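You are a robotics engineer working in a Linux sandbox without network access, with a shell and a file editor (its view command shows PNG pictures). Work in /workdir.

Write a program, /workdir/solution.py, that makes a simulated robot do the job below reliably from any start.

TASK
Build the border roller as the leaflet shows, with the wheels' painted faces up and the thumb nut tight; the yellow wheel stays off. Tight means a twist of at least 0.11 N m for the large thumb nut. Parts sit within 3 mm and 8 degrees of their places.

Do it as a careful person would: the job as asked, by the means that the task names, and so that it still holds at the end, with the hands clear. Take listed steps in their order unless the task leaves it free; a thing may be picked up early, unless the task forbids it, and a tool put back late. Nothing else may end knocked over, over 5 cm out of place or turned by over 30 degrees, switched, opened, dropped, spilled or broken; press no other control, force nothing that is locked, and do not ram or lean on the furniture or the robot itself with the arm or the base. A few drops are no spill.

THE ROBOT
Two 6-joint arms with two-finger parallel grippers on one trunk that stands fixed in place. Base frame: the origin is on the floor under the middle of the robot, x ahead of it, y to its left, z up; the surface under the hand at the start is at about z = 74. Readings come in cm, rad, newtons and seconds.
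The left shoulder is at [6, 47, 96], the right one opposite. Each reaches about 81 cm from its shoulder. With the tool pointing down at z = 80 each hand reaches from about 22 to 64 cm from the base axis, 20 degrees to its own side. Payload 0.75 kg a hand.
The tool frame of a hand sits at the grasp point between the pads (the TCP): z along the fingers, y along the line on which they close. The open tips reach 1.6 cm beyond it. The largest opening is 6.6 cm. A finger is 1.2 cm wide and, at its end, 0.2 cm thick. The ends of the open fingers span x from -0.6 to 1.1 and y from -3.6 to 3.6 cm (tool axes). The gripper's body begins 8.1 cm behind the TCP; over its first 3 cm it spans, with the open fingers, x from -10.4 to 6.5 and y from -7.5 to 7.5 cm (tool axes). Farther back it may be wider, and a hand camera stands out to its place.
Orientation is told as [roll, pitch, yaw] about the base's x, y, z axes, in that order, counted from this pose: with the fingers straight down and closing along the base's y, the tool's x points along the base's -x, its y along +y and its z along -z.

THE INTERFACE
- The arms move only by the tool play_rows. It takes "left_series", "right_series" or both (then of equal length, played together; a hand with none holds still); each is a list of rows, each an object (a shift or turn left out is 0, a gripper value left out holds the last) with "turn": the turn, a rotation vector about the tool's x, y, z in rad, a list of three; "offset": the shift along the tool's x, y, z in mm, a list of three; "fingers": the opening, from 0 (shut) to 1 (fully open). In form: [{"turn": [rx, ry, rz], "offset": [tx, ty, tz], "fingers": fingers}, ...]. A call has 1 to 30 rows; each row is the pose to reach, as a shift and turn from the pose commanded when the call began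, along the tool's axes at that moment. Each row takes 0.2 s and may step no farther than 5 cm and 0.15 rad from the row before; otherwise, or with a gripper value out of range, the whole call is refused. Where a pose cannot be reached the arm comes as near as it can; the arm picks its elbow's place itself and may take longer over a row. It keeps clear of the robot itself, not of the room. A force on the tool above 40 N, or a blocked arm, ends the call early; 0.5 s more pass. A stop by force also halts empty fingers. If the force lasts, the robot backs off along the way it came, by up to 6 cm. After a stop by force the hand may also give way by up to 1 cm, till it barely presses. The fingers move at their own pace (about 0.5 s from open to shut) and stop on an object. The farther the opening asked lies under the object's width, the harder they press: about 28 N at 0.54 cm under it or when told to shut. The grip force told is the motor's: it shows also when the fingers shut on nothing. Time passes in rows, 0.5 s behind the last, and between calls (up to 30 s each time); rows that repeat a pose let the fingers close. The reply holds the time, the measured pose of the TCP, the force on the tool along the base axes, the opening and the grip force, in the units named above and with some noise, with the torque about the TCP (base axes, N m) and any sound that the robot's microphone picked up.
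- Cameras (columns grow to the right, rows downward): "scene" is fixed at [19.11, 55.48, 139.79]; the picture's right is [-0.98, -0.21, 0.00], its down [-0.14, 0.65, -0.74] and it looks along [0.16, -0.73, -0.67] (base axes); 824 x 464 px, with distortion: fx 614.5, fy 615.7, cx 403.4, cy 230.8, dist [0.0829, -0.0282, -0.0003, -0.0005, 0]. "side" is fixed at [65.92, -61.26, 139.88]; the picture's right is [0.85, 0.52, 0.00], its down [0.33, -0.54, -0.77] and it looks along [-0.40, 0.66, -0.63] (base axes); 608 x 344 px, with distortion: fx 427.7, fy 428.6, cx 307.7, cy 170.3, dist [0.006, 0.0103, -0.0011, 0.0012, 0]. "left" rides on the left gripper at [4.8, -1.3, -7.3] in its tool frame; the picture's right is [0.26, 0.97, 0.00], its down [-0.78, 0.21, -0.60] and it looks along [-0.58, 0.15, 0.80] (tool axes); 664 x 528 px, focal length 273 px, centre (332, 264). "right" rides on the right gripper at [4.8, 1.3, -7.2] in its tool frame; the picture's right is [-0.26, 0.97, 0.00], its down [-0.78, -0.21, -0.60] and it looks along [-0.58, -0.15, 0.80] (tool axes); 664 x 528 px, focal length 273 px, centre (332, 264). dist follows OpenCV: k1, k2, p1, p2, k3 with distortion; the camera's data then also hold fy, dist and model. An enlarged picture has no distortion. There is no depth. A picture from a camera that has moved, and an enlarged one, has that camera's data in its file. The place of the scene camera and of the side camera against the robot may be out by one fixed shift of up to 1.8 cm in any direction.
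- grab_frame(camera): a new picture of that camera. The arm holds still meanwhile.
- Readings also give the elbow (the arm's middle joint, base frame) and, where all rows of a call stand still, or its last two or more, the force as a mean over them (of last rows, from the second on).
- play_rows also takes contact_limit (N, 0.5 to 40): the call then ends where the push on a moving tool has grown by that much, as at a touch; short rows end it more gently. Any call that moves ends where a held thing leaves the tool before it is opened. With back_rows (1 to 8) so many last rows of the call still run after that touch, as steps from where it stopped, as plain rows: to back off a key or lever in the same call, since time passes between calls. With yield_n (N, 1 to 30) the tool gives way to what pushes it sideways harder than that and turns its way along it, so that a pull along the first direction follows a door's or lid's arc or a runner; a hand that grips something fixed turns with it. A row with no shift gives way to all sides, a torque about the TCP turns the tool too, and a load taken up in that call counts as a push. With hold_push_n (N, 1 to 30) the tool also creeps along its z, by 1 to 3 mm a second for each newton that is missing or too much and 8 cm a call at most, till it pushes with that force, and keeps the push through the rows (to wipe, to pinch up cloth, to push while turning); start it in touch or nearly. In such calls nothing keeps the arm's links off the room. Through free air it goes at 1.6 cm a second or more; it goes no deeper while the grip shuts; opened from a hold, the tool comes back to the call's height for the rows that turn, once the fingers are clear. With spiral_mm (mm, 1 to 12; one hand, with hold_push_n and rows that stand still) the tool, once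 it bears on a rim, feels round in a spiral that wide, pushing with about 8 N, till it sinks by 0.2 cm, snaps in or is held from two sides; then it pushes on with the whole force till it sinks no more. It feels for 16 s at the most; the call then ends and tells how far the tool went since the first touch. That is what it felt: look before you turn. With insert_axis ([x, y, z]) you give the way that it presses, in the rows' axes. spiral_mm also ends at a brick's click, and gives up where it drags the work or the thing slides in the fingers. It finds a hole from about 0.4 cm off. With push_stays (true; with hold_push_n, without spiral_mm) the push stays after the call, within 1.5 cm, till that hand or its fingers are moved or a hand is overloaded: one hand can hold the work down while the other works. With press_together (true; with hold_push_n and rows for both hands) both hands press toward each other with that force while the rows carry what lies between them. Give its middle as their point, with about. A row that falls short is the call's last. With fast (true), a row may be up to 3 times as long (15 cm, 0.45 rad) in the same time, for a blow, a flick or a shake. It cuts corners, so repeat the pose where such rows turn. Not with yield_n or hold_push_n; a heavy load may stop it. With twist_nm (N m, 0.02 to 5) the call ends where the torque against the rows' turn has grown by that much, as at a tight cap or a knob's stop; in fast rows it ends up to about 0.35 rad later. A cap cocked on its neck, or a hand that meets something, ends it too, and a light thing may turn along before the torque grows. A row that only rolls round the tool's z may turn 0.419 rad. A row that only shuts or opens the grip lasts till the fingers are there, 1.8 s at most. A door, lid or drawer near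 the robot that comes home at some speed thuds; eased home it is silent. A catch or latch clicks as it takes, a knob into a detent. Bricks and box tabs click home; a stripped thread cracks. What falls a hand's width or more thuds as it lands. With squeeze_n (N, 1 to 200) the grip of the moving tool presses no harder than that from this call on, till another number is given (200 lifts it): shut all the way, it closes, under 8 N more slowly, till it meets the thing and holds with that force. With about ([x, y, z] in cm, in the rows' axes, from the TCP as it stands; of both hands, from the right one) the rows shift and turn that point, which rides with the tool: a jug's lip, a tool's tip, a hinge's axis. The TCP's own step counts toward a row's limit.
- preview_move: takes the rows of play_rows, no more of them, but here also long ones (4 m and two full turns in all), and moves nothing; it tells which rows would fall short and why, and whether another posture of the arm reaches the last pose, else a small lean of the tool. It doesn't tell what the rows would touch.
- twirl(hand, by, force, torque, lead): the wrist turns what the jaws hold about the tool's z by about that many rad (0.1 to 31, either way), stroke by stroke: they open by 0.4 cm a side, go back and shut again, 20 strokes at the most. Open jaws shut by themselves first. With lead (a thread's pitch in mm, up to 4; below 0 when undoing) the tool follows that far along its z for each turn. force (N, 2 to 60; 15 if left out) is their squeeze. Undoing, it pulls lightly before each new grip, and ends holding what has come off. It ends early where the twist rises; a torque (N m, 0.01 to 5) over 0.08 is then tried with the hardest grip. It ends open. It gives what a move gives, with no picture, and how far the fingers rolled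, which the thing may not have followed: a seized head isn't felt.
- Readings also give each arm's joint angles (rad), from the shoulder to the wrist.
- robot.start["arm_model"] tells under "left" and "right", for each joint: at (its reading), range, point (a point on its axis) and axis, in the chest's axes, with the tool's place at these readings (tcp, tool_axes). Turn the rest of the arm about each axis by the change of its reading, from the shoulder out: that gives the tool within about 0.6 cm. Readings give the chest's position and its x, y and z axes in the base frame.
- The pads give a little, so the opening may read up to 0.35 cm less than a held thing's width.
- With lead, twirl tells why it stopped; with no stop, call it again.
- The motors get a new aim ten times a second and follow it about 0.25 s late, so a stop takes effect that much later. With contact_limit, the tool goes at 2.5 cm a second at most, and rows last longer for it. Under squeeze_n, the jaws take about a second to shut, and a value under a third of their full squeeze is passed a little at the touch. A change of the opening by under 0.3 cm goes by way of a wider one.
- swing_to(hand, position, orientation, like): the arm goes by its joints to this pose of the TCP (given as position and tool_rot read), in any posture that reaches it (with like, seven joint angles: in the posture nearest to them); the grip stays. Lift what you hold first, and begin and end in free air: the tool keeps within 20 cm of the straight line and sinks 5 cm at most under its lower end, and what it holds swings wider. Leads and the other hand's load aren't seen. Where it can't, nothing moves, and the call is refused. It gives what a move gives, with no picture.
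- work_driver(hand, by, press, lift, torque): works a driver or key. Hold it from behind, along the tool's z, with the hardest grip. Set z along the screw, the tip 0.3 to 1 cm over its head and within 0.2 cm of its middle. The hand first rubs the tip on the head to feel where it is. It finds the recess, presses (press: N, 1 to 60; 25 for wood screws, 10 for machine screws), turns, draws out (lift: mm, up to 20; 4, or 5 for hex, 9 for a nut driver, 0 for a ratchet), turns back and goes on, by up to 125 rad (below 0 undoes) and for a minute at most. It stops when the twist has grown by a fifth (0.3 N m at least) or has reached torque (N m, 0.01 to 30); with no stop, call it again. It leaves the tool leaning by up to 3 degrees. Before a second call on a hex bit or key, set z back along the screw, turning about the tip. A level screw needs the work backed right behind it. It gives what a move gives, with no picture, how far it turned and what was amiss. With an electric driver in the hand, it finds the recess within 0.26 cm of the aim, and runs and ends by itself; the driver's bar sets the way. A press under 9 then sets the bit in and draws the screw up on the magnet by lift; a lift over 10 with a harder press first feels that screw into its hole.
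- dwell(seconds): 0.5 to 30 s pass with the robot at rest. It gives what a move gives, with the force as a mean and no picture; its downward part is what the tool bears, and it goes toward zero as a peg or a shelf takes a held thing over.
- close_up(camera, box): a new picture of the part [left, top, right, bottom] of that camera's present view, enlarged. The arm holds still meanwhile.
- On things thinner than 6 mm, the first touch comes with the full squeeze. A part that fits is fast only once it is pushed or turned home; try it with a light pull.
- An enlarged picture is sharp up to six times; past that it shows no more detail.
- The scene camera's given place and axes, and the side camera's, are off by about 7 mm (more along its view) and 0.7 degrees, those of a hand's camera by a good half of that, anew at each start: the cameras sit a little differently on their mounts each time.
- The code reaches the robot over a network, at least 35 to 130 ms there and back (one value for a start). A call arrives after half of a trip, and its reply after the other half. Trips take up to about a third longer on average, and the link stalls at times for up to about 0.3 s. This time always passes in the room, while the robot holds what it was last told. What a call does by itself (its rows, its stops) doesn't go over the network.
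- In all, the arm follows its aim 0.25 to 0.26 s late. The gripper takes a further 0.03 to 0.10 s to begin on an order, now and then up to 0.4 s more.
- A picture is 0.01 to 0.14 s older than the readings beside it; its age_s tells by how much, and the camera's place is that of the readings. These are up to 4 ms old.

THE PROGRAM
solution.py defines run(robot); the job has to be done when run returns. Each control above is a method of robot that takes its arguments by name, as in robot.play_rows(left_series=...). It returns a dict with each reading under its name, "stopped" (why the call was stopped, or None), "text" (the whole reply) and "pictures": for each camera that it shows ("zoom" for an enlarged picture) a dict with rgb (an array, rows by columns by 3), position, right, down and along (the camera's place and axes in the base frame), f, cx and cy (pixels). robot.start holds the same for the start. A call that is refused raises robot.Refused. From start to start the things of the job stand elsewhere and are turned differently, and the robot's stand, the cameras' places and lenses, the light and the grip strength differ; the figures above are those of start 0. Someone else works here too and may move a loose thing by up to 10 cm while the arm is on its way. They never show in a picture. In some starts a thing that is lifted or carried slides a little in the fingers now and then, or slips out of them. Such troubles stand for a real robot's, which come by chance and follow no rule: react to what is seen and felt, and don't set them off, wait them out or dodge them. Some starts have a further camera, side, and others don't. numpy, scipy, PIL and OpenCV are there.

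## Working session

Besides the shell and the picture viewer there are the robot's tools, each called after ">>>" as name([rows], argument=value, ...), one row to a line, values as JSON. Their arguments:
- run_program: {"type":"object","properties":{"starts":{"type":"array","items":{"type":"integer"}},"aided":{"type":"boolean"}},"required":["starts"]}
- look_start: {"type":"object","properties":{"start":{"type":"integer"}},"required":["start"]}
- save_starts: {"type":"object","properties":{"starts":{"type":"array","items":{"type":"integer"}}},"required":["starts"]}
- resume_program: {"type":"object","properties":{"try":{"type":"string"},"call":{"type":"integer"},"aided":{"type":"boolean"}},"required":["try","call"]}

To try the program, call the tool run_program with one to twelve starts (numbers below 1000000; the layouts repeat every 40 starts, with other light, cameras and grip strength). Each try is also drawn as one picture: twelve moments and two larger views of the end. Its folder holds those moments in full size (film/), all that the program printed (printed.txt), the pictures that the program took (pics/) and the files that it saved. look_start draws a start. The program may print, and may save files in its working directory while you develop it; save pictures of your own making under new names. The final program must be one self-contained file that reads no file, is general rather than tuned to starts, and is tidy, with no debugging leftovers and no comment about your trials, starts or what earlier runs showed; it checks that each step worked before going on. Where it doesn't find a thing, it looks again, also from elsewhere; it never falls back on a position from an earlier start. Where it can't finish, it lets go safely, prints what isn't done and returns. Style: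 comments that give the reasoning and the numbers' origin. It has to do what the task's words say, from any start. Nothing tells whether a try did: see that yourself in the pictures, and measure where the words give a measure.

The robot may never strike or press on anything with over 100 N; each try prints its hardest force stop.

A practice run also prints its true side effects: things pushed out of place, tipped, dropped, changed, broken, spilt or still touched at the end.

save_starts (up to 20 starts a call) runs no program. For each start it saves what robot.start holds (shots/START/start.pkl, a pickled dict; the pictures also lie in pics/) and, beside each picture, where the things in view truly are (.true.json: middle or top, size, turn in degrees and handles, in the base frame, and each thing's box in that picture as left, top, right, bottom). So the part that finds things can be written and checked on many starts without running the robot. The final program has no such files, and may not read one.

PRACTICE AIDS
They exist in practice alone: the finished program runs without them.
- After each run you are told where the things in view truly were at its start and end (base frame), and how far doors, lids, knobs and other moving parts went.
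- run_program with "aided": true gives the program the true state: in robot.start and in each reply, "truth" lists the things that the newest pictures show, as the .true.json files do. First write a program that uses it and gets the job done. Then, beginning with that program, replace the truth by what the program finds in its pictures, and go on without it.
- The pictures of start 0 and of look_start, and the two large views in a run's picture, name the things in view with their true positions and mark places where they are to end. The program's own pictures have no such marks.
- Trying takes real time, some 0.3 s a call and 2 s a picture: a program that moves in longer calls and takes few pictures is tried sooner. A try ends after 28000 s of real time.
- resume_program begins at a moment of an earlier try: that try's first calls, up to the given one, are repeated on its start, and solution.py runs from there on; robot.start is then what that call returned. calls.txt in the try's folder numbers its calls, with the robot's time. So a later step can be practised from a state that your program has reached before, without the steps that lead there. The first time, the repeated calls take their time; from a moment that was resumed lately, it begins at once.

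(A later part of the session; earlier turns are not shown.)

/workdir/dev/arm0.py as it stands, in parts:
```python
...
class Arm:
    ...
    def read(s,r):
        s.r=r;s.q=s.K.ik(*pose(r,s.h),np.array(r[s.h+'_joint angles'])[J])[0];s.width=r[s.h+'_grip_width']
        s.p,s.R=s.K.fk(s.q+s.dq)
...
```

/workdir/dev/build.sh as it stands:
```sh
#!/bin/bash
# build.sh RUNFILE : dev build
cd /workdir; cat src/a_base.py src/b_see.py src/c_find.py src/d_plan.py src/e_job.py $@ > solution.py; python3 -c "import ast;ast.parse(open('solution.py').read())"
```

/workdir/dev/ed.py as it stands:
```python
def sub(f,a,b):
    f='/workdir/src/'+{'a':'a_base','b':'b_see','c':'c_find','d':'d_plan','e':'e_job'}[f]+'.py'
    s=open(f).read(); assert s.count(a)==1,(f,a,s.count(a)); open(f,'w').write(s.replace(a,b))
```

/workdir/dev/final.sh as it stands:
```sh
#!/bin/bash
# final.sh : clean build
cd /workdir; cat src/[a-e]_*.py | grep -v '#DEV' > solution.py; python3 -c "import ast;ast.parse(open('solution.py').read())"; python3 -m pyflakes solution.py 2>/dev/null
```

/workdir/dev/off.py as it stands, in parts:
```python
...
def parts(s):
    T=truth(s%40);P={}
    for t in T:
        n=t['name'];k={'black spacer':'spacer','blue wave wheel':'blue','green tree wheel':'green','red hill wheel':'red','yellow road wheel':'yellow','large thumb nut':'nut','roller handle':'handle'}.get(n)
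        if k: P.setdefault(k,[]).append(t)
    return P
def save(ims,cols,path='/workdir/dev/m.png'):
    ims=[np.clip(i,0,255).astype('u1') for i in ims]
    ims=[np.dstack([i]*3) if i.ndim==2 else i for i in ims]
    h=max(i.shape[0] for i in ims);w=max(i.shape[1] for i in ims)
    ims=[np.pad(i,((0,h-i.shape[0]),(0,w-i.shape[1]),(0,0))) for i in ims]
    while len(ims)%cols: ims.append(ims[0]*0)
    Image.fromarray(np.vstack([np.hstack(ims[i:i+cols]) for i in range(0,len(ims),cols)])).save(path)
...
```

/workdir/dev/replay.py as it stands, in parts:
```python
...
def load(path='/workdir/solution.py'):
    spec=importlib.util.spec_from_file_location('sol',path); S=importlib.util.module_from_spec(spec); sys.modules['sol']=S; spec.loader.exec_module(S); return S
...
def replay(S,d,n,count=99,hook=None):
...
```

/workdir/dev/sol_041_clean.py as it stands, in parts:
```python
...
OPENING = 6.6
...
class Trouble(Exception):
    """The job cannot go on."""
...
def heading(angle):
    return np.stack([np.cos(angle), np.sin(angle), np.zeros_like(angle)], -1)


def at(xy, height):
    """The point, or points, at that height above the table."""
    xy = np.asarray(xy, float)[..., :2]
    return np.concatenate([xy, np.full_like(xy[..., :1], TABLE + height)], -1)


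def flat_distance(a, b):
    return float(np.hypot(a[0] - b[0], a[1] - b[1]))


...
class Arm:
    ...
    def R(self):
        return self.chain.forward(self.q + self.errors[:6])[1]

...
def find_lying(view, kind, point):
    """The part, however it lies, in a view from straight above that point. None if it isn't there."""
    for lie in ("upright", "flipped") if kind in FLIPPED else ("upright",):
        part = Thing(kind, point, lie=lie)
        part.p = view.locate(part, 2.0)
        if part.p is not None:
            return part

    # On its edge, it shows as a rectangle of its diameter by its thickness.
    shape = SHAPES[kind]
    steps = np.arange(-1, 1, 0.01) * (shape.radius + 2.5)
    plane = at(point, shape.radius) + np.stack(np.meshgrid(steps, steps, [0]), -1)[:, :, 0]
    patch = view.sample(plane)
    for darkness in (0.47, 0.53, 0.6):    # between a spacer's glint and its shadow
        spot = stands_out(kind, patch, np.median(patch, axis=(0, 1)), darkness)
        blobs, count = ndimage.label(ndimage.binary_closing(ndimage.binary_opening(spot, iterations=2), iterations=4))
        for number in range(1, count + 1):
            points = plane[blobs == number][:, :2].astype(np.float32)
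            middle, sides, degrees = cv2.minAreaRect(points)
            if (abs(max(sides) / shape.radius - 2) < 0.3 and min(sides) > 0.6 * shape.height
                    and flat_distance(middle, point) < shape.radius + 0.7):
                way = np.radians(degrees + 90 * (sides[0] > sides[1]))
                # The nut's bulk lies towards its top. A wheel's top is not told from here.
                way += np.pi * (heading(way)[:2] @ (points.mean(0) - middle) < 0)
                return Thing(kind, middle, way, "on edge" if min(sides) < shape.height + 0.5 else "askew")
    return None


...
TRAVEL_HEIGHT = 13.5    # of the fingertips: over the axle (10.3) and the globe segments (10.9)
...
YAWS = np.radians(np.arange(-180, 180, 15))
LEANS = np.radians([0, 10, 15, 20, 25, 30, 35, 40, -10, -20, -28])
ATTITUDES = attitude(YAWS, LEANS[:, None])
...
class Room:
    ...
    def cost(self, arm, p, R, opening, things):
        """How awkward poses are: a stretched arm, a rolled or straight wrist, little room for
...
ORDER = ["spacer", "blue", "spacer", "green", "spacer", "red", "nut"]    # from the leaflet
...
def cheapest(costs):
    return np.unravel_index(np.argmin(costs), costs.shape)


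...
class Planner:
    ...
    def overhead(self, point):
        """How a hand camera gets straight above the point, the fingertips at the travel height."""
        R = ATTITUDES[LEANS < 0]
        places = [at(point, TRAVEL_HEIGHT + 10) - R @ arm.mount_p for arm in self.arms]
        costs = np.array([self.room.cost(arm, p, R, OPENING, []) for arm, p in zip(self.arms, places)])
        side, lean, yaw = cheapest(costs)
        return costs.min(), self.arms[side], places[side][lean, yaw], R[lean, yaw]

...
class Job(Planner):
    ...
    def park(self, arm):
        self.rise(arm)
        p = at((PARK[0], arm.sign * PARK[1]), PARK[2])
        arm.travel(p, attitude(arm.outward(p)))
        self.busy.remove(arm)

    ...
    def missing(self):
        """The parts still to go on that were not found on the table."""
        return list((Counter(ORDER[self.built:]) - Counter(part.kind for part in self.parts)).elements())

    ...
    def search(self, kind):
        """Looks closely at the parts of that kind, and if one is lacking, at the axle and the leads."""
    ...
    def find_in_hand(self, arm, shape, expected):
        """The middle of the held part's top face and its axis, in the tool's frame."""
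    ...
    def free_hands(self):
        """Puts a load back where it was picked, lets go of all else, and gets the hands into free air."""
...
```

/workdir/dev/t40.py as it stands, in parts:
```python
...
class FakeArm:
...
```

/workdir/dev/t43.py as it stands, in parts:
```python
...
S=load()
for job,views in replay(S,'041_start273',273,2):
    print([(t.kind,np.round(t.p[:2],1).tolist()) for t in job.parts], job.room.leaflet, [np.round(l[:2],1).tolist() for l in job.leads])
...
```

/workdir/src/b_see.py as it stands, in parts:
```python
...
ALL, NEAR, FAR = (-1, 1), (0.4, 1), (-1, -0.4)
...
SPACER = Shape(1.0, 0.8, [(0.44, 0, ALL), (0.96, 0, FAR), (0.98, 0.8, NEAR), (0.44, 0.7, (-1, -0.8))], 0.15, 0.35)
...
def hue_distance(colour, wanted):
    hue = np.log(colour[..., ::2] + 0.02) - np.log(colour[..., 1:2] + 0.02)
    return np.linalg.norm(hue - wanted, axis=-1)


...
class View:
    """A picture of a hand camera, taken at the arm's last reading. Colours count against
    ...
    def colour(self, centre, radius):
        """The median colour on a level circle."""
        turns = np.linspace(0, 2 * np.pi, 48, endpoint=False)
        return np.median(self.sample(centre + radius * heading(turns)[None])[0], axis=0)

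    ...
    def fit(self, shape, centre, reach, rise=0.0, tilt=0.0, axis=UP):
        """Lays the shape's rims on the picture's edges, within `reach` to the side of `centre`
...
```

```bash
cd /workdir; cat > dev/t44.py <<'E'
import sys; sys.path.insert(0,'dev')
from replay import *
S=load()
for job,views in replay(S,'041_start273',273,3):
    print([(t.kind,np.round(t.p[:2],1).tolist(),round(float(job.overhead(t.p)[0]))) for t in job.parts if t.kind=='spacer'])
for n in (131,138,208,214,320,322):
    p=f'runs/041_start273/pics/{n}_zoom.png'; print(n,open(p[:-4]+'.json').read())
E
python3 dev/t44.py
python3 - <<'E'
from PIL import Image, ImageDraw
import glob,re
num=lambda p:int(re.search(r'/(\d+)_[a-z]+\.png',p).group(1))
ps=[f'runs/041_start273/pics/{n}_zoom.png' for n in (138,208,214,322)]
z=sorted(glob.glob('runs/041_start281/pics/*.png'),key=num)
k=max(i for i in range(len(z)-3) if z[i].endswith('zoom.png') and not any(q.endswith('zoom.png') for q in z[i+1:i+4]))
ps+=z[k-3:k+1]
S=350;s=Image.new('RGB',(4*S,2*S))
for i,p in enumerate(ps):
    im=Image.open(p).convert('RGB').resize((S,S)); ImageDraw.Draw(im).text((3,3),p[9:],fill=(255,255,0)); s.paste(im,((i%4)*S,(i//4)*S))
s.save('dev/two.png')
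E
```

```text
[('spacer', [63.0, -8.3], 1023), ('spacer', [51.6, -17.1], 1), ('spacer', [37.7, -8.7], 0)]
[('spacer', [37.6, -8.7], 0), ('spacer', [51.5, -17.1], 1), ('spacer', [62.9, -8.3], 1022)]
[('spacer', [37.7, -8.5], 0), ('spacer', [62.8, -8.3], 1017)]
131 {"position": [25.38, 5.03, 94.93], "right": [0.5093, 0.8602, 0.0215], "down": [0.6453, -0.3984, 0.6519], "along": [0.5693, -0.3182, -0.758], "f": 1384.6, "cx": 410.7, "cy": 406.2, "age_s": 0.035}
138 {"position": [25.58, 4.9, 91.63], "right": [0.5135, 0.858, 0.0118], "down": [0.6533, -0.3998, 0.643], "along": [0.5564, -0.3224, -0.7658], "f": 1371.5, "cx": 409.9, "cy": 407.3, "age_s": 0.031}
208 {"position": [25.45, 4.85, 94.78], "right": [0.5157, 0.8564, 0.0232], "down": [0.6317, -0.3984, 0.665], "along": [0.5788, -0.3283, -0.7465], "f": 1371.5, "cx": 409.9, "cy": 402.3, "age_s": 0.027}
214 {"position": [25.62, 5.03, 91.15], "right": [0.5144, 0.8575, -0.0114], "down": [0.648, -0.38, 0.66], "along": [0.5616, -0.3468, -0.7512], "f": 1371.5, "cx": 412.5, "cy": 402.3, "age_s": 0.027}
320 {"position": [34.9, -4.05, 96.0], "right": [0.8705, 0.4915, 0.0263], "down": [0.3584, -0.6696, 0.6505], "along": [0.3373, -0.5569, -0.759], "f": 1440.0, "cx": 358.4, "cy": 892.3, "age_s": 0.035}
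322 {"position": [35.04, -3.47, 86.44], "right": [0.8644, 0.5021, 0.0241], "down": [0.3683, -0.6652, 0.6495], "along": [0.3421, -0.5525, -0.76], "f": 1484.6, "cx": 427.3, "cy": 620.5, "age_s": 0.024}
```

View /workdir/dev/two.png

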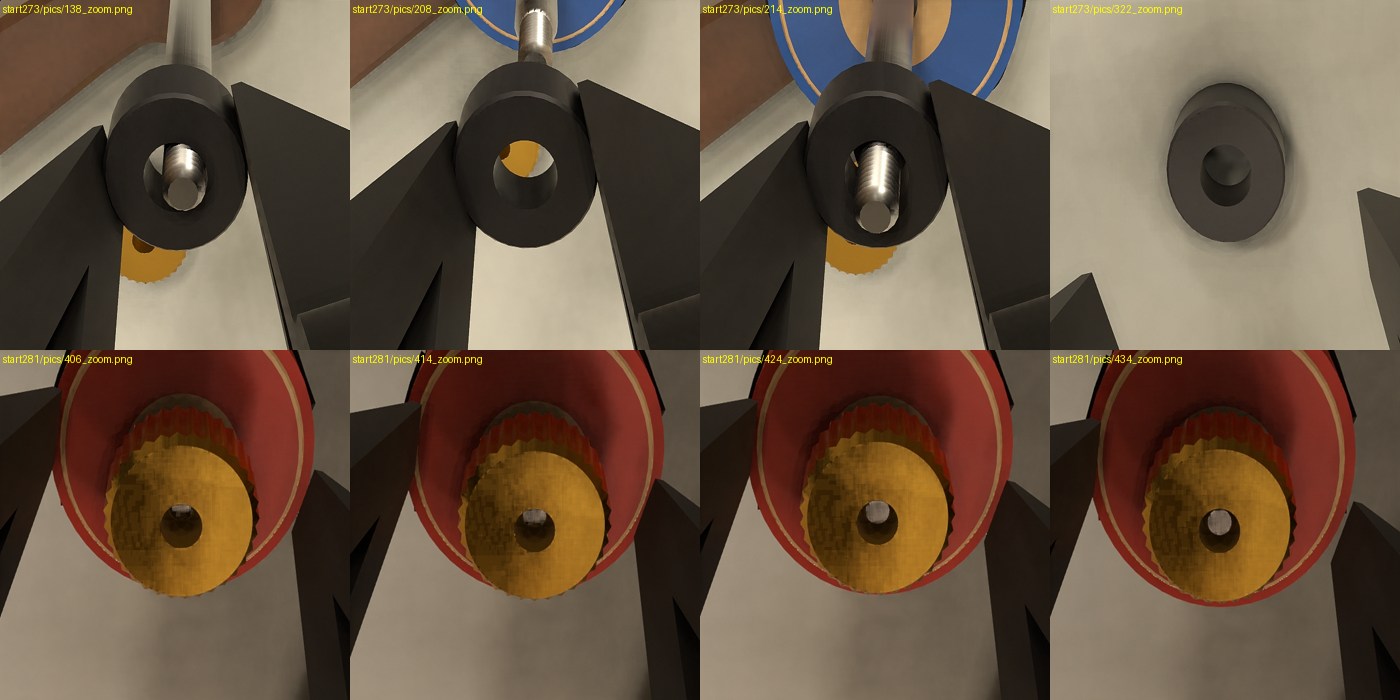

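```bash
cd /workdir; for n in 192 194; do cat runs/041_start273/pics/${n}_zoom.json; echo; done; cat > dev/t45.py <<'E'
import sys; sys.path.insert(0,'dev')
from t40 import *
from multiprocessing import Pool
num=lambda p:int(re.search(r'/(\d+)_[a-z]+\.png',p).group(1))
NEW=S.SPACER._replace(rims=[(0.44,0,(-0.2,1))]+S.SPACER.rims[1:3])
def view2(p,mat):
    j=json.load(open(p[:-4]+'.json')); j['rgb']=np.array(Image.open(p).convert('RGB'))
    return S.View(j,FakeArm(j,mat))
def best(v,shape,c,axis):
    return max([v.fit(shape,c,0.7*s,0.6*s,0.3*s,axis) for s in (0.15,0.45,1)],key=lambda f:f[2])
def job(d):
    ps=sorted(glob.glob(d+'/pics/*_zoom.png'),key=num); J=[json.load(open(p[:-4]+'.json')) for p in ps]; out=[]
    mat=np.median(np.array(Image.open(ps[0]).convert('RGB')).reshape(-1,3),axis=0)
    for i in range(1,len(ps)):
        a,b=np.array(J[i-1]['position']),np.array(J[i]['position'])
        if np.linalg.norm((a-b)[:2])<1 and 2.2<a[2]-b[2]<4.6 and 88<b[2]<95 and abs(J[i]['f']/J[i-1]['f']-1)<0.06 and J[i]['f']>1290:
            v0,v1=view2(ps[i-1],mat),view2(ps[i],mat)
            H,W=v0.raw.shape[:2]; dr=v0.R@np.r_[(np.array([W/2,H/2])-v0.middle)/v0.f,1]; dr/=np.linalg.norm(dr)
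            c,ax,m0=max([best(v0,S.SPACER,v0.c+dist*dr,S.UP) for dist in (9.0,9.6)],key=lambda f:f[2])
            if m0<0.5 or v0.colour(c,.75).mean()>0.6 or S.hue_distance(v0.colour(c,.75),S.GREY)>0.3: continue
            T=v1.R@v0.R.T; c1=v1.c+T@(c-v0.c); ax1=T@ax
            r=[best(v1,sh,c1,ax1) for sh in (S.SPACER,NEW)]
            out.append((ps[i][5:],m0,r[0][2],r[1][2],(r[0][0]-c1)[2],(r[1][0]-c1)[2],np.linalg.norm((r[0][0]-c1)[:2]),np.linalg.norm((r[1][0]-c1)[:2])))
    return out
if __name__=='__main__':
    with Pool(6) as P: R=sum(P.map(job,sorted(glob.glob('runs/04[01]_start*')+glob.glob('runs/039_start*'))),[])
    A=np.array([r[1:] for r in R]); print(len(R))
    for k,n in enumerate('before old new dz_old dz_new dxy_old dxy_new'.split()): print(n,np.round(np.percentile(A[:,k],[0,3,10,50,90,97,100]),2))
    for r in sorted(R,key=lambda r:r[2])[:8]: print(r[0],np.round(r[1:],2))
E
nproc; timeout 570 python3 dev/t45.py
```

```text
{"position": [35.11, -3.77, 96.21], "right": [0.8668, 0.4977, 0.0295], "down": [0.3592, -0.6647, 0.6551], "along": [0.3456, -0.5573, -0.755], "f": 1454.6, "cx": 398.7, "cy": 896.0, "age_s": 0.034}
{"position": [34.75, -3.84, 85.93], "right": [0.8616, 0.5069, 0.027], "down": [0.3702, -0.6636, 0.6501], "along": [0.3474, -0.5502, -0.7594], "f": 1440.0, "cx": 403.3, "cy": 601.9, "age_s": 0.023}
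2
44
before [0.68 0.72 0.75 0.82 0.85 0.87 0.88]
old [0.43 0.55 0.61 0.71 0.75 0.77 0.79]
new [0.63 0.67 0.72 0.82 0.87 0.87 0.88]
dz_old [-0.44 -0.17 -0.06  0.01  0.05  0.06  0.09]
dz_new [-0.12 -0.08 -0.06 -0.02  0.04  0.05  0.06]
dxy_old [0.   0.   0.01 0.02 0.06 0.1  0.14]
dxy_new [0.   0.   0.01 0.02 0.06 0.07 0.11]
041_start273/pics/214_zoom.png [ 0.77  0.43  0.71 -0.02 -0.01  0.03  0.01]
040_start251/pics/276_zoom.png [ 0.83  0.53  0.74  0.03 -0.02  0.01  0.02]
041_start278/pics/260_zoom.png [ 0.68  0.58  0.66 -0.01 -0.06  0.06  0.05]
040_start245/pics/273_zoom.png [ 0.83  0.6   0.8   0.01 -0.02  0.02  0.01]
040_start232/pics/207_zoom.png [ 0.78  0.6   0.7  -0.07 -0.05  0.08  0.06]
040_start244/pics/277_zoom.png [ 0.81  0.63  0.82  0.02 -0.01  0.03  0.02]
041_start232/pics/206_zoom.png [0.79 0.63 0.76 0.02 0.   0.02 0.  ]
039_start229/pics/330_zoom.png [ 0.78  0.63  0.82  0.01 -0.07  0.02  0.11]
```

```bash
cd /workdir; python3 - <<'E'
import glob,re
num=lambda p:int(re.search(r'/(\d+)_[a-z]+\.png',p).group(1))
d='041_start273'
ps=[p for p in sorted(glob.glob(f'runs/{d}/pics/*.png'),key=num) if num(p)>0]
calls=[l.split() for l in open(f'runs/{d}/calls.txt') if l[0].isdigit()]
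pc=[i for i,c in enumerate(calls) if c[3] in('close_up','grab_frame')]
for n in (194,322):
    i=pc[[num(p) for p in ps].index(n)]
    print(n,[(c[1],c[3][:4]) for c in calls[i:i+18]])
E
grep -n "def overhead" -A9 src/d_plan.py; grep -n "def search" -A34 src/e_job.py; grep -n "def enter" -A24 src/e_job.py; grep -n "^STACKED\|^FLIPPED\|^COLLAR" src/b_see.py
```

```text
194 [('267.3', 'clos'), ('267.5', 'prev'), ('268.6', 'play'), ('269.8', 'play'), ('270.8', 'play'), ('271.9', 'play'), ('273.3', 'play'), ('275.3', 'play'), ('275.5', 'clos'), ('277.9', 'play'), ('278.9', 'play'), ('279.0', 'clos'), ('280.4', 'play'), ('280.6', 'clos'), ('282.1', 'play'), ('283.1', 'play'), ('284.1', 'play'), ('285.4', 'play')]
322 [('500.4', 'clos'), ('500.7', 'prev'), ('501.7', 'play'), ('502.8', 'play'), ('503.8', 'play'), ('504.8', 'play'), ('506.3', 'play'), ('507.7', 'play'), ('509.7', 'play'), ('510.6', 'swin'), ('511.6', 'play'), ('515.5', 'play'), ('517.9', 'play'), ('518.0', 'grab'), ('519.9', 'play'), ('520.0', 'grab'), ('524.3', 'play'), ('524.5', 'grab')]
344:    def overhead(self, point):
345-        """How a hand camera gets straight above the point, the fingertips at the travel height."""
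346-        R = ATTITUDES[LEANS < 0]
347-        places = [at(point, TRAVEL_HEIGHT + 10) - R @ arm.mount_p for arm in self.arms]
348-        costs = np.array([self.room.cost(arm, p, R, OPENING, []) for arm, p in zip(self.arms, places)])
349-        side, lean, yaw = cheapest(costs)
350-        return costs.min(), self.arms[side], places[side][lean, yaw], R[lean, yaw]
351-
352-    def next_carry(self):
353-        parts = [part for part in self.parts if part.kind == ORDER[self.built]]
148:    def search(self, kind):
149-        """Looks closely at the parts of that kind, and if one is lacking, at the axle and the leads."""
150-        for part in [part for part in self.parts if part.kind == kind]:
151-            self.parts.remove(part)
152-            self.examine(kind, part.p)
153-        if kind in self.missing():
154-            costs = np.array([self.look_costs(arm, self.handle.p) for arm in self.arms])
155-            side, yaw = cheapest(costs)
156-            if costs.min() < IMPOSSIBLE and self.next_is_on(self.arms[side], ATTITUDES[0, yaw]):
157-                self.built += 1
158-                return
159-        leads = [p for p in self.leads if self.room.is_new(kind, p, self.others())]
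160-        say("  leads", [p[:2].round(1).tolist() for p in leads]) #DEV
161-        for point in leads[:6]:
162-            if kind in self.missing():
163-                self.examine(kind, point)
164-
165-    def examine(self, kind, point):
166-        """Looks straight down on the point. Notes and returns the part that lies there, if any."""
167-        cost, arm, p, R = self.overhead(point)
168-        if cost >= IMPOSSIBLE:
169-            return None
170-        self.go_over(arm, p, R, OPENING)
171-        part = find_lying(arm.look(at(point, 1), SHAPES[kind].radius + 4), kind, point)
172-        say("  examined", kind, point[:2], "->", part and (part.p[:2], part.lie, np.degrees(part.way).round())) #DEV
173-        if part and all(flat_distance(part.p, other.p) > 1 for other in self.parts):
174-            self.parts.append(part)
175-            self.room.widen([part])
176-            return part
177-        return None
178-
179-    def find_part(self, arm, part, reach):
180-        """Looks whether the part is still within `reach` of its place, and notes where."""
181-        centre = arm.look(part.p, part.shape.radius + reach + 0.5).locate(part, reach)
182-        if centre is None:
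382:    def enter(self, R):
383-        """Brings the load's hole over the axle's tip and lowers it. Returns the tool's axes
384-        if it went on, and None if it came to rest on the tip."""
385-        arm, part, hold, _ = self.load
386-        self.find_tip(arm, R)
387-        entry = self.handle.p + part.shape.height * UP
388-        self.bring(arm, hold, entry + 2.2 * UP, self.upright(hold, R))
389-        hold = self.find_in_hand(arm, part.shape, hold)
390-        R = self.upright(hold, R)
391-        for height in (1.3, 0.8, 0.4):
392-            self.bring(arm, hold, entry + height * UP, R)
393-        say("  aimed", 10 * (arm.p + arm.R @ hold[0] - entry - height * UP)) #DEV
394-        for depth in (0.0, 0.3, 0.6) if part.kind == "nut" else (0.5, 1.0):
395-            self.bring(arm, hold, entry - depth * UP, R, pace=0.5, learn=False)
396-        # A part that rests on the tip holds the hand up, or else gives way in the fingers.
397-        hold = self.find_in_hand(arm, part.shape, hold)
398-        sunk = entry[2] - (arm.p + arm.R @ hold[0])[2]
399-        say("    sunk", round(10 * sunk, 1)) #DEV
400-        return R if sunk > (NUT_LEAD_IN if part.kind == "nut" else depth) / 2 else None
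401-
402-    def thread(self, carry):
403-        """Puts a part on the axle: a ring down to the stack, the nut down to the thread."""
404-        say("THREAD cost", round(carry.cost), np.degrees(yaw_of(carry.put_R)).round()) #DEV
405-        arm, part = carry.arm, carry.thing
406-        hold = self.pick(arm, part, carry.pick_R)
17:STACKED_WHEEL = WHEEL._replace(rims=WHEEL.rims[1:])            # the axle hides the hole
18:STACKED_SPACER = SPACER._replace(rims=[(0.98, 0, ALL)])
19:FLIPPED_WHEEL = WHEEL._replace(rims=[(0.43, 0.1, ALL), (2.29, 0, ALL)])
20:FLIPPED_NUT = Shape(1.25, 1.4, [(0.33, 0, ALL), (1.17, 0.45, ALL)], 0.15, 0.35)
21:COLLAR = NUT._replace(rims=[(0.7, 0, ALL)])                    # on the nut's underside
29:STACKED = {"spacer": STACKED_SPACER, "nut": NUT, **dict.fromkeys(PAINTS, STACKED_WHEEL)}
30:FLIPPED = {"nut": FLIPPED_NUT, **dict.fromkeys(PAINTS, FLIPPED_WHEEL)}    # a spacer may lie either way
```

```bash
cd /workdir/dev; python3 - <<'E'
from ed import sub
sub('d','''        """How a hand camera gets straight above the point, the fingertips at the travel height."""
        R = ATTITUDES[LEANS < 0]
        places = [at(point, TRAVEL_HEIGHT + 10) - R @ arm.mount_p for arm in self.arms]
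        costs = np.array([self.room.cost(arm, p, R, OPENING, []) for arm, p in zip(self.arms, places)])
        side, lean, yaw = cheapest(costs)
        return costs.min(), self.arms[side], places[side][lean, yaw], R[lean, yaw]
''','''        """How a hand camera gets to look down on the point, the fingertips over the travel height.
        The point has to lie 10 degrees ahead of the fingers' direction. So the fingers lean back
        for a look straight down, and only what is too far off for that is seen at a slant."""
        height, slants = TRAVEL_HEIGHT + 10, np.maximum(LEANS + np.radians(10), 0)[:, None]
        cameras = at(point, height) - height * np.tan(slants)[..., None] * heading(YAWS)
        places = [cameras - ATTITUDES @ arm.mount_p for arm in self.arms]
        costs = 100 * slants + [self.room.cost(arm, p, ATTITUDES, OPENING, []) for arm, p in zip(self.arms, places)]
        side, lean, yaw = cheapest(costs)
        return costs.min(), self.arms[side], places[side][lean, yaw], ATTITUDES[lean, yaw]
''')
sub('e','''        """Looks closely at the parts of that kind, and if one is lacking, at the axle and the leads."""
        for part in [part for part in self.parts if part.kind == kind]:
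''','''        """Looks closely at the parts of that kind, and if one is lacking, at the axle and the
        leads. If it is lacking still, the survey is believed after all."""
        surveyed = [part for part in self.parts if part.kind == kind]
        for part in surveyed:
''')
sub('e','''                self.examine(kind, point)

    def examine(self, kind, point):
        """Looks straight down on the point. Notes and returns the part that lies there, if any."""
''','''                self.examine(kind, point)
        if kind in self.missing():
            self.parts += [part for part in surveyed if not self.knows(part)]

    def knows(self, part):
        """Whether a part is noted at its place. Two parts' middles are at least 1.4 cm apart."""
        return any(flat_distance(part.p, other.p) < 1.2 for other in self.parts)

    def examine(self, kind, point):
        """Looks down on the point. Notes and returns the part that lies there, if any."""
''')
sub('e',"        if part and all(flat_distance(part.p, other.p) > 1 for other in self.parts):\n","        if part and not self.knows(part):\n")
sub('c',"in a view from straight above that point.","in a view from above that point.")
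sub('b',"STACKED_SPACER = SPACER._replace(rims=[(0.98, 0, ALL)])\n","STACKED_SPACER = SPACER._replace(rims=[(0.98, 0, ALL)])\nPIERCED_SPACER = SPACER._replace(rims=[(0.44, 0, (-0.2, 1)), *SPACER.rims[1:3]])    # its tip hides the far side\n")
sub('e','''        hold = self.find_in_hand(arm, part.shape, hold)
        sunk =''','''        hold = self.find_in_hand(arm, PIERCED_SPACER if part.kind == "spacer" else part.shape, hold)
        sunk =''')
E
sed -i 's/# its tip hides the far side/# the axle hides its far side/' ../src/b_see.py; sed -n 8,24p ../src/b_see.py; cat run1.py; echo ------; cat run3.py; echo -----; cat sum.sh
```

```text
# what it stands on, and the pads' middle line meeting its axis `bite` above them.
Shape = namedtuple("Shape", "radius height rims tips bite", defaults=[0.3, 0.6])
ALL, NEAR, FAR = (-1, 1), (0.4, 1), (-1, -0.4)
WHEEL = Shape(2.6, 1.6, [(0.435, 0, ALL), (1.1, 0, ALL), (2.2, 0, ALL)])
SPACER = Shape(1.0, 0.8, [(0.44, 0, ALL), (0.96, 0, FAR), (0.98, 0.8, NEAR), (0.44, 0.7, (-1, -0.8))], 0.15, 0.35)
NUT = Shape(1.25, 1.4, [(0.34, 0, ALL), (1.15, 0, ALL)])
HEAD = Shape(1.9, 1.8, [(1.88, 0.2, ALL)])
AXLE = Shape(0.4, 10.3, [(0.2, 0, ALL), (0.3, 0.1, (-1, 0.3))], 6.0)    # gripped on its plain shank
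GRIP = Shape(1.4, 1.8, [])                                     # the handle's far end
STACKED_WHEEL = WHEEL._replace(rims=WHEEL.rims[1:])            # the axle hides the hole
STACKED_SPACER = SPACER._replace(rims=[(0.98, 0, ALL)])
PIERCED_SPACER = SPACER._replace(rims=[(0.44, 0, (-0.2, 1)), *SPACER.rims[1:3]])    # the axle hides its far side
FLIPPED_WHEEL = WHEEL._replace(rims=[(0.43, 0.1, ALL), (2.29, 0, ALL)])
FLIPPED_NUT = Shape(1.25, 1.4, [(0.33, 0, ALL), (1.17, 0.45, ALL)], 0.15, 0.35)
COLLAR = NUT._replace(rims=[(0.7, 0, ALL)])                    # on the nut's underside

# Hues as (log red/green, log blue/green) against the grey mat, measured likewise.


_run = run
def run(robot):
    try:
        _run(robot)
    finally:
        pickle.dump((LOG, VIEWS, FITS), open("log.pkl", "wb"))
------


def run(robot):
    job = load(robot, "/workdir/runs/013_start18/state.pkl"); S = job.S
    arm = job.arms[S["side"] == "right"]; hold, R = S["hold"], S["R"]
    try:
        entry = job.handle.p + NUT.height * UP
        for depth in (0.0, 0.3, 0.6):
            miss = job.bring(arm, hold, entry - depth * UP, R, pace=0.5, learn=False)
            say(depth, 10 * miss, arm.reply[arm.side + "_ft_force"])
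        top = entry - 0.5 * UP
        for k in range(11):
            free = arm.roll_to(2.6, 0.3, twist_nm=0.1)
            arm.relax(3.6)
            arm.roll_to(-2.6, 0.4)
            top, _, match = arm.look(top, 2.2).fit(NUT, top, 0.4, 0.5)
            p = top + (FINGER_TIP - 0.9) * UP
            say(k, "nut", 10 * (top - entry), round(match, 2), "hand", 10 * (arm.p - p))
            if np.linalg.norm(arm.p - p) > 0.15:
                arm.move(p, attitude(yaw_of(arm.R))); say("   moved", 10 * (arm.p - p))
            arm.relax(0, squeeze_n=12 if free else 200)
            if not free: break
        dump(job, "state.pkl", top=top, side=arm.side)
        job.other_arm(arm).look(top, 3)
        a = -arm.sign * arm.q[5]
        for k in range(1, 30):
            arm.roll_to(a + 0.04 * k, 0.1)
            if abs(arm.reply[arm.side + "_moment"][2]) > 1.2: break
        job.other_arm(arm).look(top, 3)
    except (Setback, Trouble) as e:
        print("FAILED", e)
    finally:
        pickle.dump((LOG, VIEWS, FITS), open("log.pkl", "wb"))
-----
#!/bin/bash
# sum.sh RUN : notable events of each try
for d in /workdir/runs/$1_start*; do echo "== $(basename $d) $(grep -c survey $d/dev.txt) surveys; way $(grep '  way' $d/dev.txt | awk '{printf "%.1f ", $4}'); twist $(grep TWIST $d/dev.txt | awk '{printf "%s ", $3}')"; grep "SHIFT\|SETBACK\|TROUBLE\|STOPPED\|FAR OFF\|shy" $d/dev.txt | cut -c1-${2:-170} | head -${3:-12}; done
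```

```bash
cd /workdir/dev; grep -n "while self.built < len(ORDER)" -A22 ../src/e_job.py; grep -n "def missing" -A4 ../src/e_job.py; grep -n "#DEV" ../src/a_base.py | head -20
```

```text
544:        while self.built < len(ORDER):
545-            if not any(part.kind == ORDER[self.built] for part in self.parts):
546-                self.take_stock(wary=True)
547-            if not any(part.kind == ORDER[self.built] for part in self.parts):
548-                raise Trouble(f"the {ORDER[self.built]} part is not to be seen")
549-            carry = self.next_carry()
550-            if carry.cost >= IMPOSSIBLE or relays > 7:
551-                raise Trouble(f"the {carry.thing.kind} part cannot be brought to the axle")
552-            if carry.spot is None:
553-                self.thread(carry)
554-                relays = 0
555-            else:
556-                (self.tip if carry.tips else self.shift)(carry)
557-                relays += 1
558-        self.screw()
559-
560-
561-def run(robot):
562-    job = Job(robot)
563-    for _ in range(ATTEMPTS):
564-        try:
565-            job.free_hands()
566-            job.build()
132:    def missing(self):
133-        """The parts still to go on that were not found on the table."""
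134-        return list((Counter(ORDER[self.built:]) - Counter(part.kind for part in self.parts)).elements())
135-
136-    def take_stock(self, wary=False):
27:import pickle, time, traceback #DEV
28:np.set_printoptions(precision=2, suppress=True, linewidth=200) #DEV
29:LOG = []; VIEWS = []; FITS = [] #DEV
30:def say(*a): print(f"[{LOG[-1][5] if LOG else 0:.0f}]", *a, file=open("dev.txt", "a"), flush=True) #DEV
232:            q0 = self.q #DEV
235:            LOG.append((self.side, q0, self.q, self.command, len(rows), self.reply["clock"], self.reply[self.side + "_ft_force"], self.width)) #DEV
237:                say("STOPPED", self.reply["stopped"], self.p, self.width, self.reply[self.side + "_ft_force"], [l for l in self.reply["text"].split("\n") if "out of reach" in l]) #DEV
253:            if np.abs(self.command - self.q - seen).max() > 0.02: say("FAR OFF", self.command - self.q) #DEV
266:        if self.verbose: say("     move to", p - TABLE * UP, "err mm", 10 * (self.p - p), "deg", 57.3 * rot_vector(self.R @ (rot(turn) @ from_R).T), "F", self.reply[self.side + "_ft_force"], "w", self.width) #DEV
267:    verbose = False #DEV
287:        if self.verbose: say("     travel to", p - TABLE * UP, "err mm", 10 * (self.p - p), "deg", 57.3 * rot_vector(self.R @ R.T), "w", self.width) #DEV
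305:        q0 = before; r = self.reply; say(f"   roll t={r['clock']} q7 {-self.sign * q0[5]:.3f}->{-self.sign * self.q[5]:.3f} of {angle:.3f} M", r[self.side + "_moment"], "F", r[self.side + "_ft_force"], "w", self.width, r[self.side + "_grasp_force"], (r["stopped"] or "")[:70], [l for l in r["text"].split("\n") if "sound" in l or "heard" in l]) #DEV
```

```bash
cd /workdir/dev; python3 - <<'E'
from ed import sub
sub('e','''            if not any(part.kind == ORDER[self.built] for part in self.parts):
                self.take_stock(wary=True)
            if not any(part.kind == ORDER[self.built] for part in self.parts):
                raise Trouble(f"the {ORDER[self.built]} part is not to be seen")
            carry''','''            if self.lacks_next():
                self.take_stock(wary=True)
                if self.lacks_next():
                    raise Trouble(f"the {ORDER[self.built]} part is not to be seen")
                continue
            carry''')
sub('e','''    def take_stock(self, wary=False):
''','''    def lacks_next(self):
        return self.built < len(ORDER) and all(part.kind != ORDER[self.built] for part in self.parts)

    def take_stock(self, wary=False):
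''')
E
cat > run4.py <<'E'


def run(robot):
    job = Job(robot)
    job.free_hands()
    job.take_stock()
    for part in sorted(job.parts, key=lambda part: -part.p[0])[:5]:
        if part.kind == "yellow": continue
        cost, arm, p, R = job.overhead(part.p)
        job.parts.remove(part)
        found = job.examine(part.kind, part.p)
        print(part.kind, part.p[:2].round(1), "cost", round(cost), arm.side, "lean", np.degrees(np.arcsin(-R[2, 0])).round(),
              "->", found and (found.lie, (10 * (found.p - part.p)[:2]).round(1)))
    for arm in list(job.busy): job.park(arm)
E
cd ..; dev/build.sh dev/run4.py
```

```text
(no output)
```

>>> run_program(starts=[273,249,237])

```text
start 273: the program ran to its end; ended at 112 s after 52 calls; force stops 0; side effects: none; picture: runs/043_start273/film.png
truly, at the start (base frame, cm): roller handle middle [42.7, 0.7, 79.1], turned -91.0 degrees; black spacer middle [51.3, -17.1, 74.4], turned 41.0 degrees; blue wave wheel middle [56.6, 19.9, 74.8], turned -91.0 degrees; black spacer middle [62.6, -8.4, 74.4], turned 41.0 degrees; green tree wheel middle [43.0, -20.5, 74.8], turned 169.0 degrees; black spacer middle [37.4, -8.8, 74.4], turned -107.0 degrees; red hill wheel middle [46.4, 18.2, 74.8], turned -17.0 degrees; large thumb nut middle [34.7, -2.6, 74.7], turned -99.0 degrees; blue globe segment middle [32.4, -30.3, 79.9], turned -90.0 degrees; red globe segment middle [40.6, -30.3, 79.9], turned -90.0 degrees; green globe segment middle [48.8, -30.3, 79.9], turned -90.0 degrees; drying board middle [44.7, -30.0, 74.9], turned -90.0 degrees; yellow road wheel middle [55.7, -7.0, 74.8], turned -129.0 degrees; purple globe segment middle [57.0, -30.3, 79.9], turned -90.0 degrees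; south cap middle [34.7, -43.0, 79.3], turned -90.0 degrees; globe pillar middle [48.2, -40.5, 84.0], turned 180.0 degrees
truly, at the end (base frame, cm): roller handle middle [42.7, 0.7, 79.1], turned -91.0 degrees; black spacer middle [51.3, -17.1, 74.4], turned 41.0 degrees; blue wave wheel middle [56.6, 19.9, 74.8], turned -91.0 degrees; black spacer middle [62.6, -8.4, 74.4], turned 41.0 degrees; green tree wheel middle [43.0, -20.5, 74.8], turned 169.0 degrees; black spacer middle [37.4, -8.8, 74.4], turned -107.0 degrees; red hill wheel middle [46.4, 18.2, 74.8], turned -17.0 degrees; large thumb nut middle [34.7, -2.6, 74.7], turned -99.0 degrees; blue globe segment middle [32.4, -30.3, 79.9], turned -90.0 degrees; red globe segment middle [40.6, -30.3, 79.9], turned -90.0 degrees; south cap middle [34.7, -43.0, 79.3], turned -90.0 degrees; green globe segment middle [48.8, -30.3, 79.9], turned -90.0 degrees; drying board middle [44.7, -30.0, 74.9], turned -90.0 degrees; globe pillar middle [48.2, -40.5, 84.0], turned 180.0 degrees; purple globe segment middle [57.0, -30.3, 79.9], turned -90.0 degrees; model hut middle [48.8, 47.8, 75.3], turned 180.0 degrees
spacer [62.9 -8.3] cost 56 right lean 20.0 -> ('upright', array([-0.9, -0.3]))
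blue [57. 20.] cost 1 left lean -28.0 -> ('upright', array([-0.7,  0.7]))
spacer [ 51.6 -17. ] cost 1 right lean -28.0 -> ('upright', array([-0.6, -0.5]))
red [46.8 18.4] cost 0 left lean -10.0 -> ('upright', array([-0.3, -0.7]))

start 249: the program ran to its end; ended at 101 s after 51 calls; force stops 0; side effects: none; picture: runs/043_start249/film.png
truly, at the start (base frame, cm): roller handle middle [49.2, 12.1, 79.1], turned 178.0 degrees; black spacer middle [35.4, 14.7, 74.4], turned 26.0 degrees; blue wave wheel middle [45.5, 20.2, 74.8], turned 68.0 degrees; black spacer middle [36.2, 35.5, 74.4], turned 174.0 degrees; green tree wheel middle [53.6, -11.2, 74.8], turned 166.0 degrees; black spacer middle [61.8, 19.6, 74.4], turned 36.0 degrees; red hill wheel middle [59.6, 27.5, 74.8], turned -44.0 degrees; large thumb nut middle [34.9, 21.9, 74.7], turned -29.0 degrees; blue globe segment middle [37.4, -20.3, 79.9], turned -90.0 degrees; red globe segment middle [45.6, -20.3, 79.9], turned -90.0 degrees; green globe segment middle [53.8, -20.3, 79.9], turned -90.0 degrees; drying board middle [49.7, -20.0, 74.9], turned -90.0 degrees; yellow road wheel middle [60.7, 3.0, 74.8], turned -129.0 degrees; south cap middle [39.7, -33.0, 79.3], turned -90.0 degrees; purple globe segment middle [62.0, -20.3, 79.9], turned -90.0 degrees; globe pillar middle [53.2, -30.5, 84.0], turned 180.0 degrees
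truly, at the end (base frame, cm): roller handle middle [49.2, 12.1, 79.1], turned 178.0 degrees; black spacer middle [35.4, 14.7, 74.4], turned 26.0 degrees; blue wave wheel middle [45.5, 20.2, 74.8], turned 68.0 degrees; black spacer middle [36.2, 35.5, 74.4], turned 174.0 degrees; green tree wheel middle [53.6, -11.2, 74.8], turned 166.0 degrees; black spacer middle [61.8, 19.6, 74.4], turned 36.0 degrees; red hill wheel middle [59.6, 27.5, 74.8], turned -44.0 degrees; large thumb nut middle [34.9, 21.9, 74.7], turned -29.0 degrees; blue globe segment middle [37.4, -20.3, 79.9], turned -90.0 degrees; south cap middle [39.7, -33.0, 79.3], turned -90.0 degrees; red globe segment middle [45.6, -20.3, 79.9], turned -90.0 degrees; globe pillar middle [53.2, -30.5, 84.0], turned 180.0 degrees; green globe segment middle [53.8, -20.3, 79.9], turned -90.0 degrees; drying board middle [49.7, -20.0, 74.9], turned -90.0 degrees; weighted globe foot middle [49.7, -45.0, 75.7], turned -90.0 degrees
spacer [62.  18.9] cost 2 left lean -28.0 -> ('upright', array([ 0.6, -0.7]))
red [59.9 26.8] cost 1 left lean -28.0 -> ('upright', array([ 0.3, -0.5]))
green [ 53.4 -11.7] cost 1 right lean -28.0 -> ('upright', array([ 0.6, -1.5]))
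blue [45.7 19.7] cost 0 left lean -10.0 -> ('upright', array([0.5, 1. ]))

start 237: the program ran to its end; ended at 90 s after 50 calls; force stops 0; side effects: none; picture: runs/043_start237/film.png
truly, at the start (base frame, cm): roller handle middle [46.3, 10.0, 79.1], turned -145.0 degrees; black spacer middle [59.9, 15.7, 74.4], turned 45.0 degrees; blue wave wheel middle [50.0, 22.9, 74.8], turned 73.0 degrees; black spacer middle [40.6, 27.5, 74.4], turned 100.0 degrees; green tree wheel middle [40.2, -5.3, 74.8], turned 74.0 degrees; black spacer middle [54.4, 28.9, 74.4], turned 170.0 degrees; red hill wheel middle [61.9, 31.5, 74.8], turned -35.0 degrees; large thumb nut middle [40.6, 21.0, 74.7], turned -109.0 degrees; blue globe segment middle [37.4, -20.3, 79.9], turned -90.0 degrees; red globe segment middle [45.6, -20.3, 79.9], turned -90.0 degrees; green globe segment middle [53.8, -20.3, 79.9], turned -90.0 degrees; drying board middle [49.7, -20.0, 74.9], turned -90.0 degrees; south cap middle [39.7, -33.0, 79.3], turned -90.0 degrees; purple globe segment middle [62.0, -20.3, 79.9], turned -90.0 degrees; yellow road wheel middle [60.7, 3.0, 74.8], turned -129.0 degrees; globe pillar middle [53.2, -30.5, 84.0], turned -180.0 degrees
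truly, at the end (base frame, cm): roller handle middle [46.3, 10.0, 79.1], turned -145.0 degrees; black spacer middle [59.9, 15.7, 74.4], turned 45.0 degrees; blue wave wheel middle [50.0, 22.9, 74.8], turned 73.0 degrees; black spacer middle [40.6, 27.5, 74.4], turned 100.0 degrees; green tree wheel middle [40.2, -5.3, 74.8], turned 74.0 degrees; black spacer middle [54.4, 28.9, 74.4], turned 170.0 degrees; red hill wheel middle [61.9, 31.5, 74.8], turned -35.0 degrees; large thumb nut middle [40.6, 21.0, 74.7], turned -109.0 degrees; blue globe segment middle [37.4, -20.3, 79.9], turned -90.0 degrees; south cap middle [39.7, -33.0, 79.3], turned -90.0 degrees; red globe segment middle [45.6, -20.3, 79.9], turned -90.0 degrees; globe pillar middle [53.2, -30.5, 84.0], turned -180.0 degrees; green globe segment middle [53.8, -20.3, 79.9], turned -90.0 degrees; drying board middle [49.7, -20.0, 74.9], turned -90.0 degrees; weighted globe foot middle [49.7, -45.0, 75.7], turned -90.0 degrees
red [61.6 31.5] cost 1 left lean -28.0 -> ('upright', array([-0.9, -1.1]))
spacer [59.6 15.6] cost 2 left lean -28.0 -> ('upright', array([-1.3, -0.7]))
spacer [54.1 28.9] cost 0 left lean -10.0 -> ('upright', array([-0.7, -0.2]))
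blue [49.6 22.9] cost 0 left lean -20.0 -> ('upright', array([-0.3,  0.4]))
```

```bash
cd /workdir; dev/final.sh; diff solution.py dev/sol_041_clean.py; awk 'length>120' solution.py; cp solution.py dev/sol_044_clean.py; rm -rf dev/src_044; cp -r src dev/src_044; md5sum solution.py
```

```text
333d332
< PIERCED_SPACER = SPACER._replace(rims=[(0.44, 0, (-0.2, 1)), *SPACER.rims[1:3]])    # the axle hides its far side
657c656
<     """The part, however it lies, in a view from above that point. None if it isn't there."""
---
>     """The part, however it lies, in a view from straight above that point. None if it isn't there."""
1056,1062c1055,1058
<         """How a hand camera gets to look down on the point, the fingertips over the travel height.
<         The point has to lie 10 degrees ahead of the fingers' direction. So the fingers lean back
<         for a look straight down, and only what is too far off for that is seen at a slant."""
<         height, slants = TRAVEL_HEIGHT + 10, np.maximum(LEANS + np.radians(10), 0)[:, None]
<         cameras = at(point, height) - height * np.tan(slants)[..., None] * heading(YAWS)
<         places = [cameras - ATTITUDES @ arm.mount_p for arm in self.arms]
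<         costs = 100 * slants + [self.room.cost(arm, p, ATTITUDES, OPENING, []) for arm, p in zip(self.arms, places)]
---
>         """How a hand camera gets straight above the point, the fingertips at the travel height."""
>         R = ATTITUDES[LEANS < 0]
>         places = [at(point, TRAVEL_HEIGHT + 10) - R @ arm.mount_p for arm in self.arms]
>         costs = np.array([self.room.cost(arm, p, R, OPENING, []) for arm, p in zip(self.arms, places)])
1064c1060
<         return costs.min(), self.arms[side], places[side][lean, yaw], ATTITUDES[lean, yaw]
---
>         return costs.min(), self.arms[side], places[side][lean, yaw], R[lean, yaw]
1252,1254d1247
<     def lacks_next(self):
<         return self.built < len(ORDER) and all(part.kind != ORDER[self.built] for part in self.parts)
< 
1268,1271c1261,1262
<         """Looks closely at the parts of that kind, and if one is lacking, at the axle and the
<         leads. If it is lacking still, the survey is believed after all."""
<         surveyed = [part for part in self.parts if part.kind == kind]
<         for part in surveyed:
---
>         """Looks closely at the parts of that kind, and if one is lacking, at the axle and the leads."""
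>         for part in [part for part in self.parts if part.kind == kind]:
1284,1289d1274
<         if kind in self.missing():
<             self.parts += [part for part in surveyed if not self.knows(part)]
< 
<     def knows(self, part):
<         """Whether a part is noted at its place. Two parts' middles are at least 1.4 cm apart."""
<         return any(flat_distance(part.p, other.p) < 1.2 for other in self.parts)
1292c1277
<         """Looks down on the point. Notes and returns the part that lies there, if any."""
---
>         """Looks straight down on the point. Notes and returns the part that lies there, if any."""
1298c1283
<         if part and not self.knows(part):
---
>         if part and all(flat_distance(part.p, other.p) > 1 for other in self.parts):
1507c1492
<         hold = self.find_in_hand(arm, PIERCED_SPACER if part.kind == "spacer" else part.shape, hold)
---
>         hold = self.find_in_hand(arm, part.shape, hold)
1640c1625
<             if self.lacks_next():
---
>             if not any(part.kind == ORDER[self.built] for part in self.parts):
1642,1644c1627,1628
<                 if self.lacks_next():
<                     raise Trouble(f"the {ORDER[self.built]} part is not to be seen")
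<                 continue
---
>             if not any(part.kind == ORDER[self.built] for part in self.parts):
>                 raise Trouble(f"the {ORDER[self.built]} part is not to be seen")
9b6329e5c85f8c7ea4609548d1211574  solution.py
```

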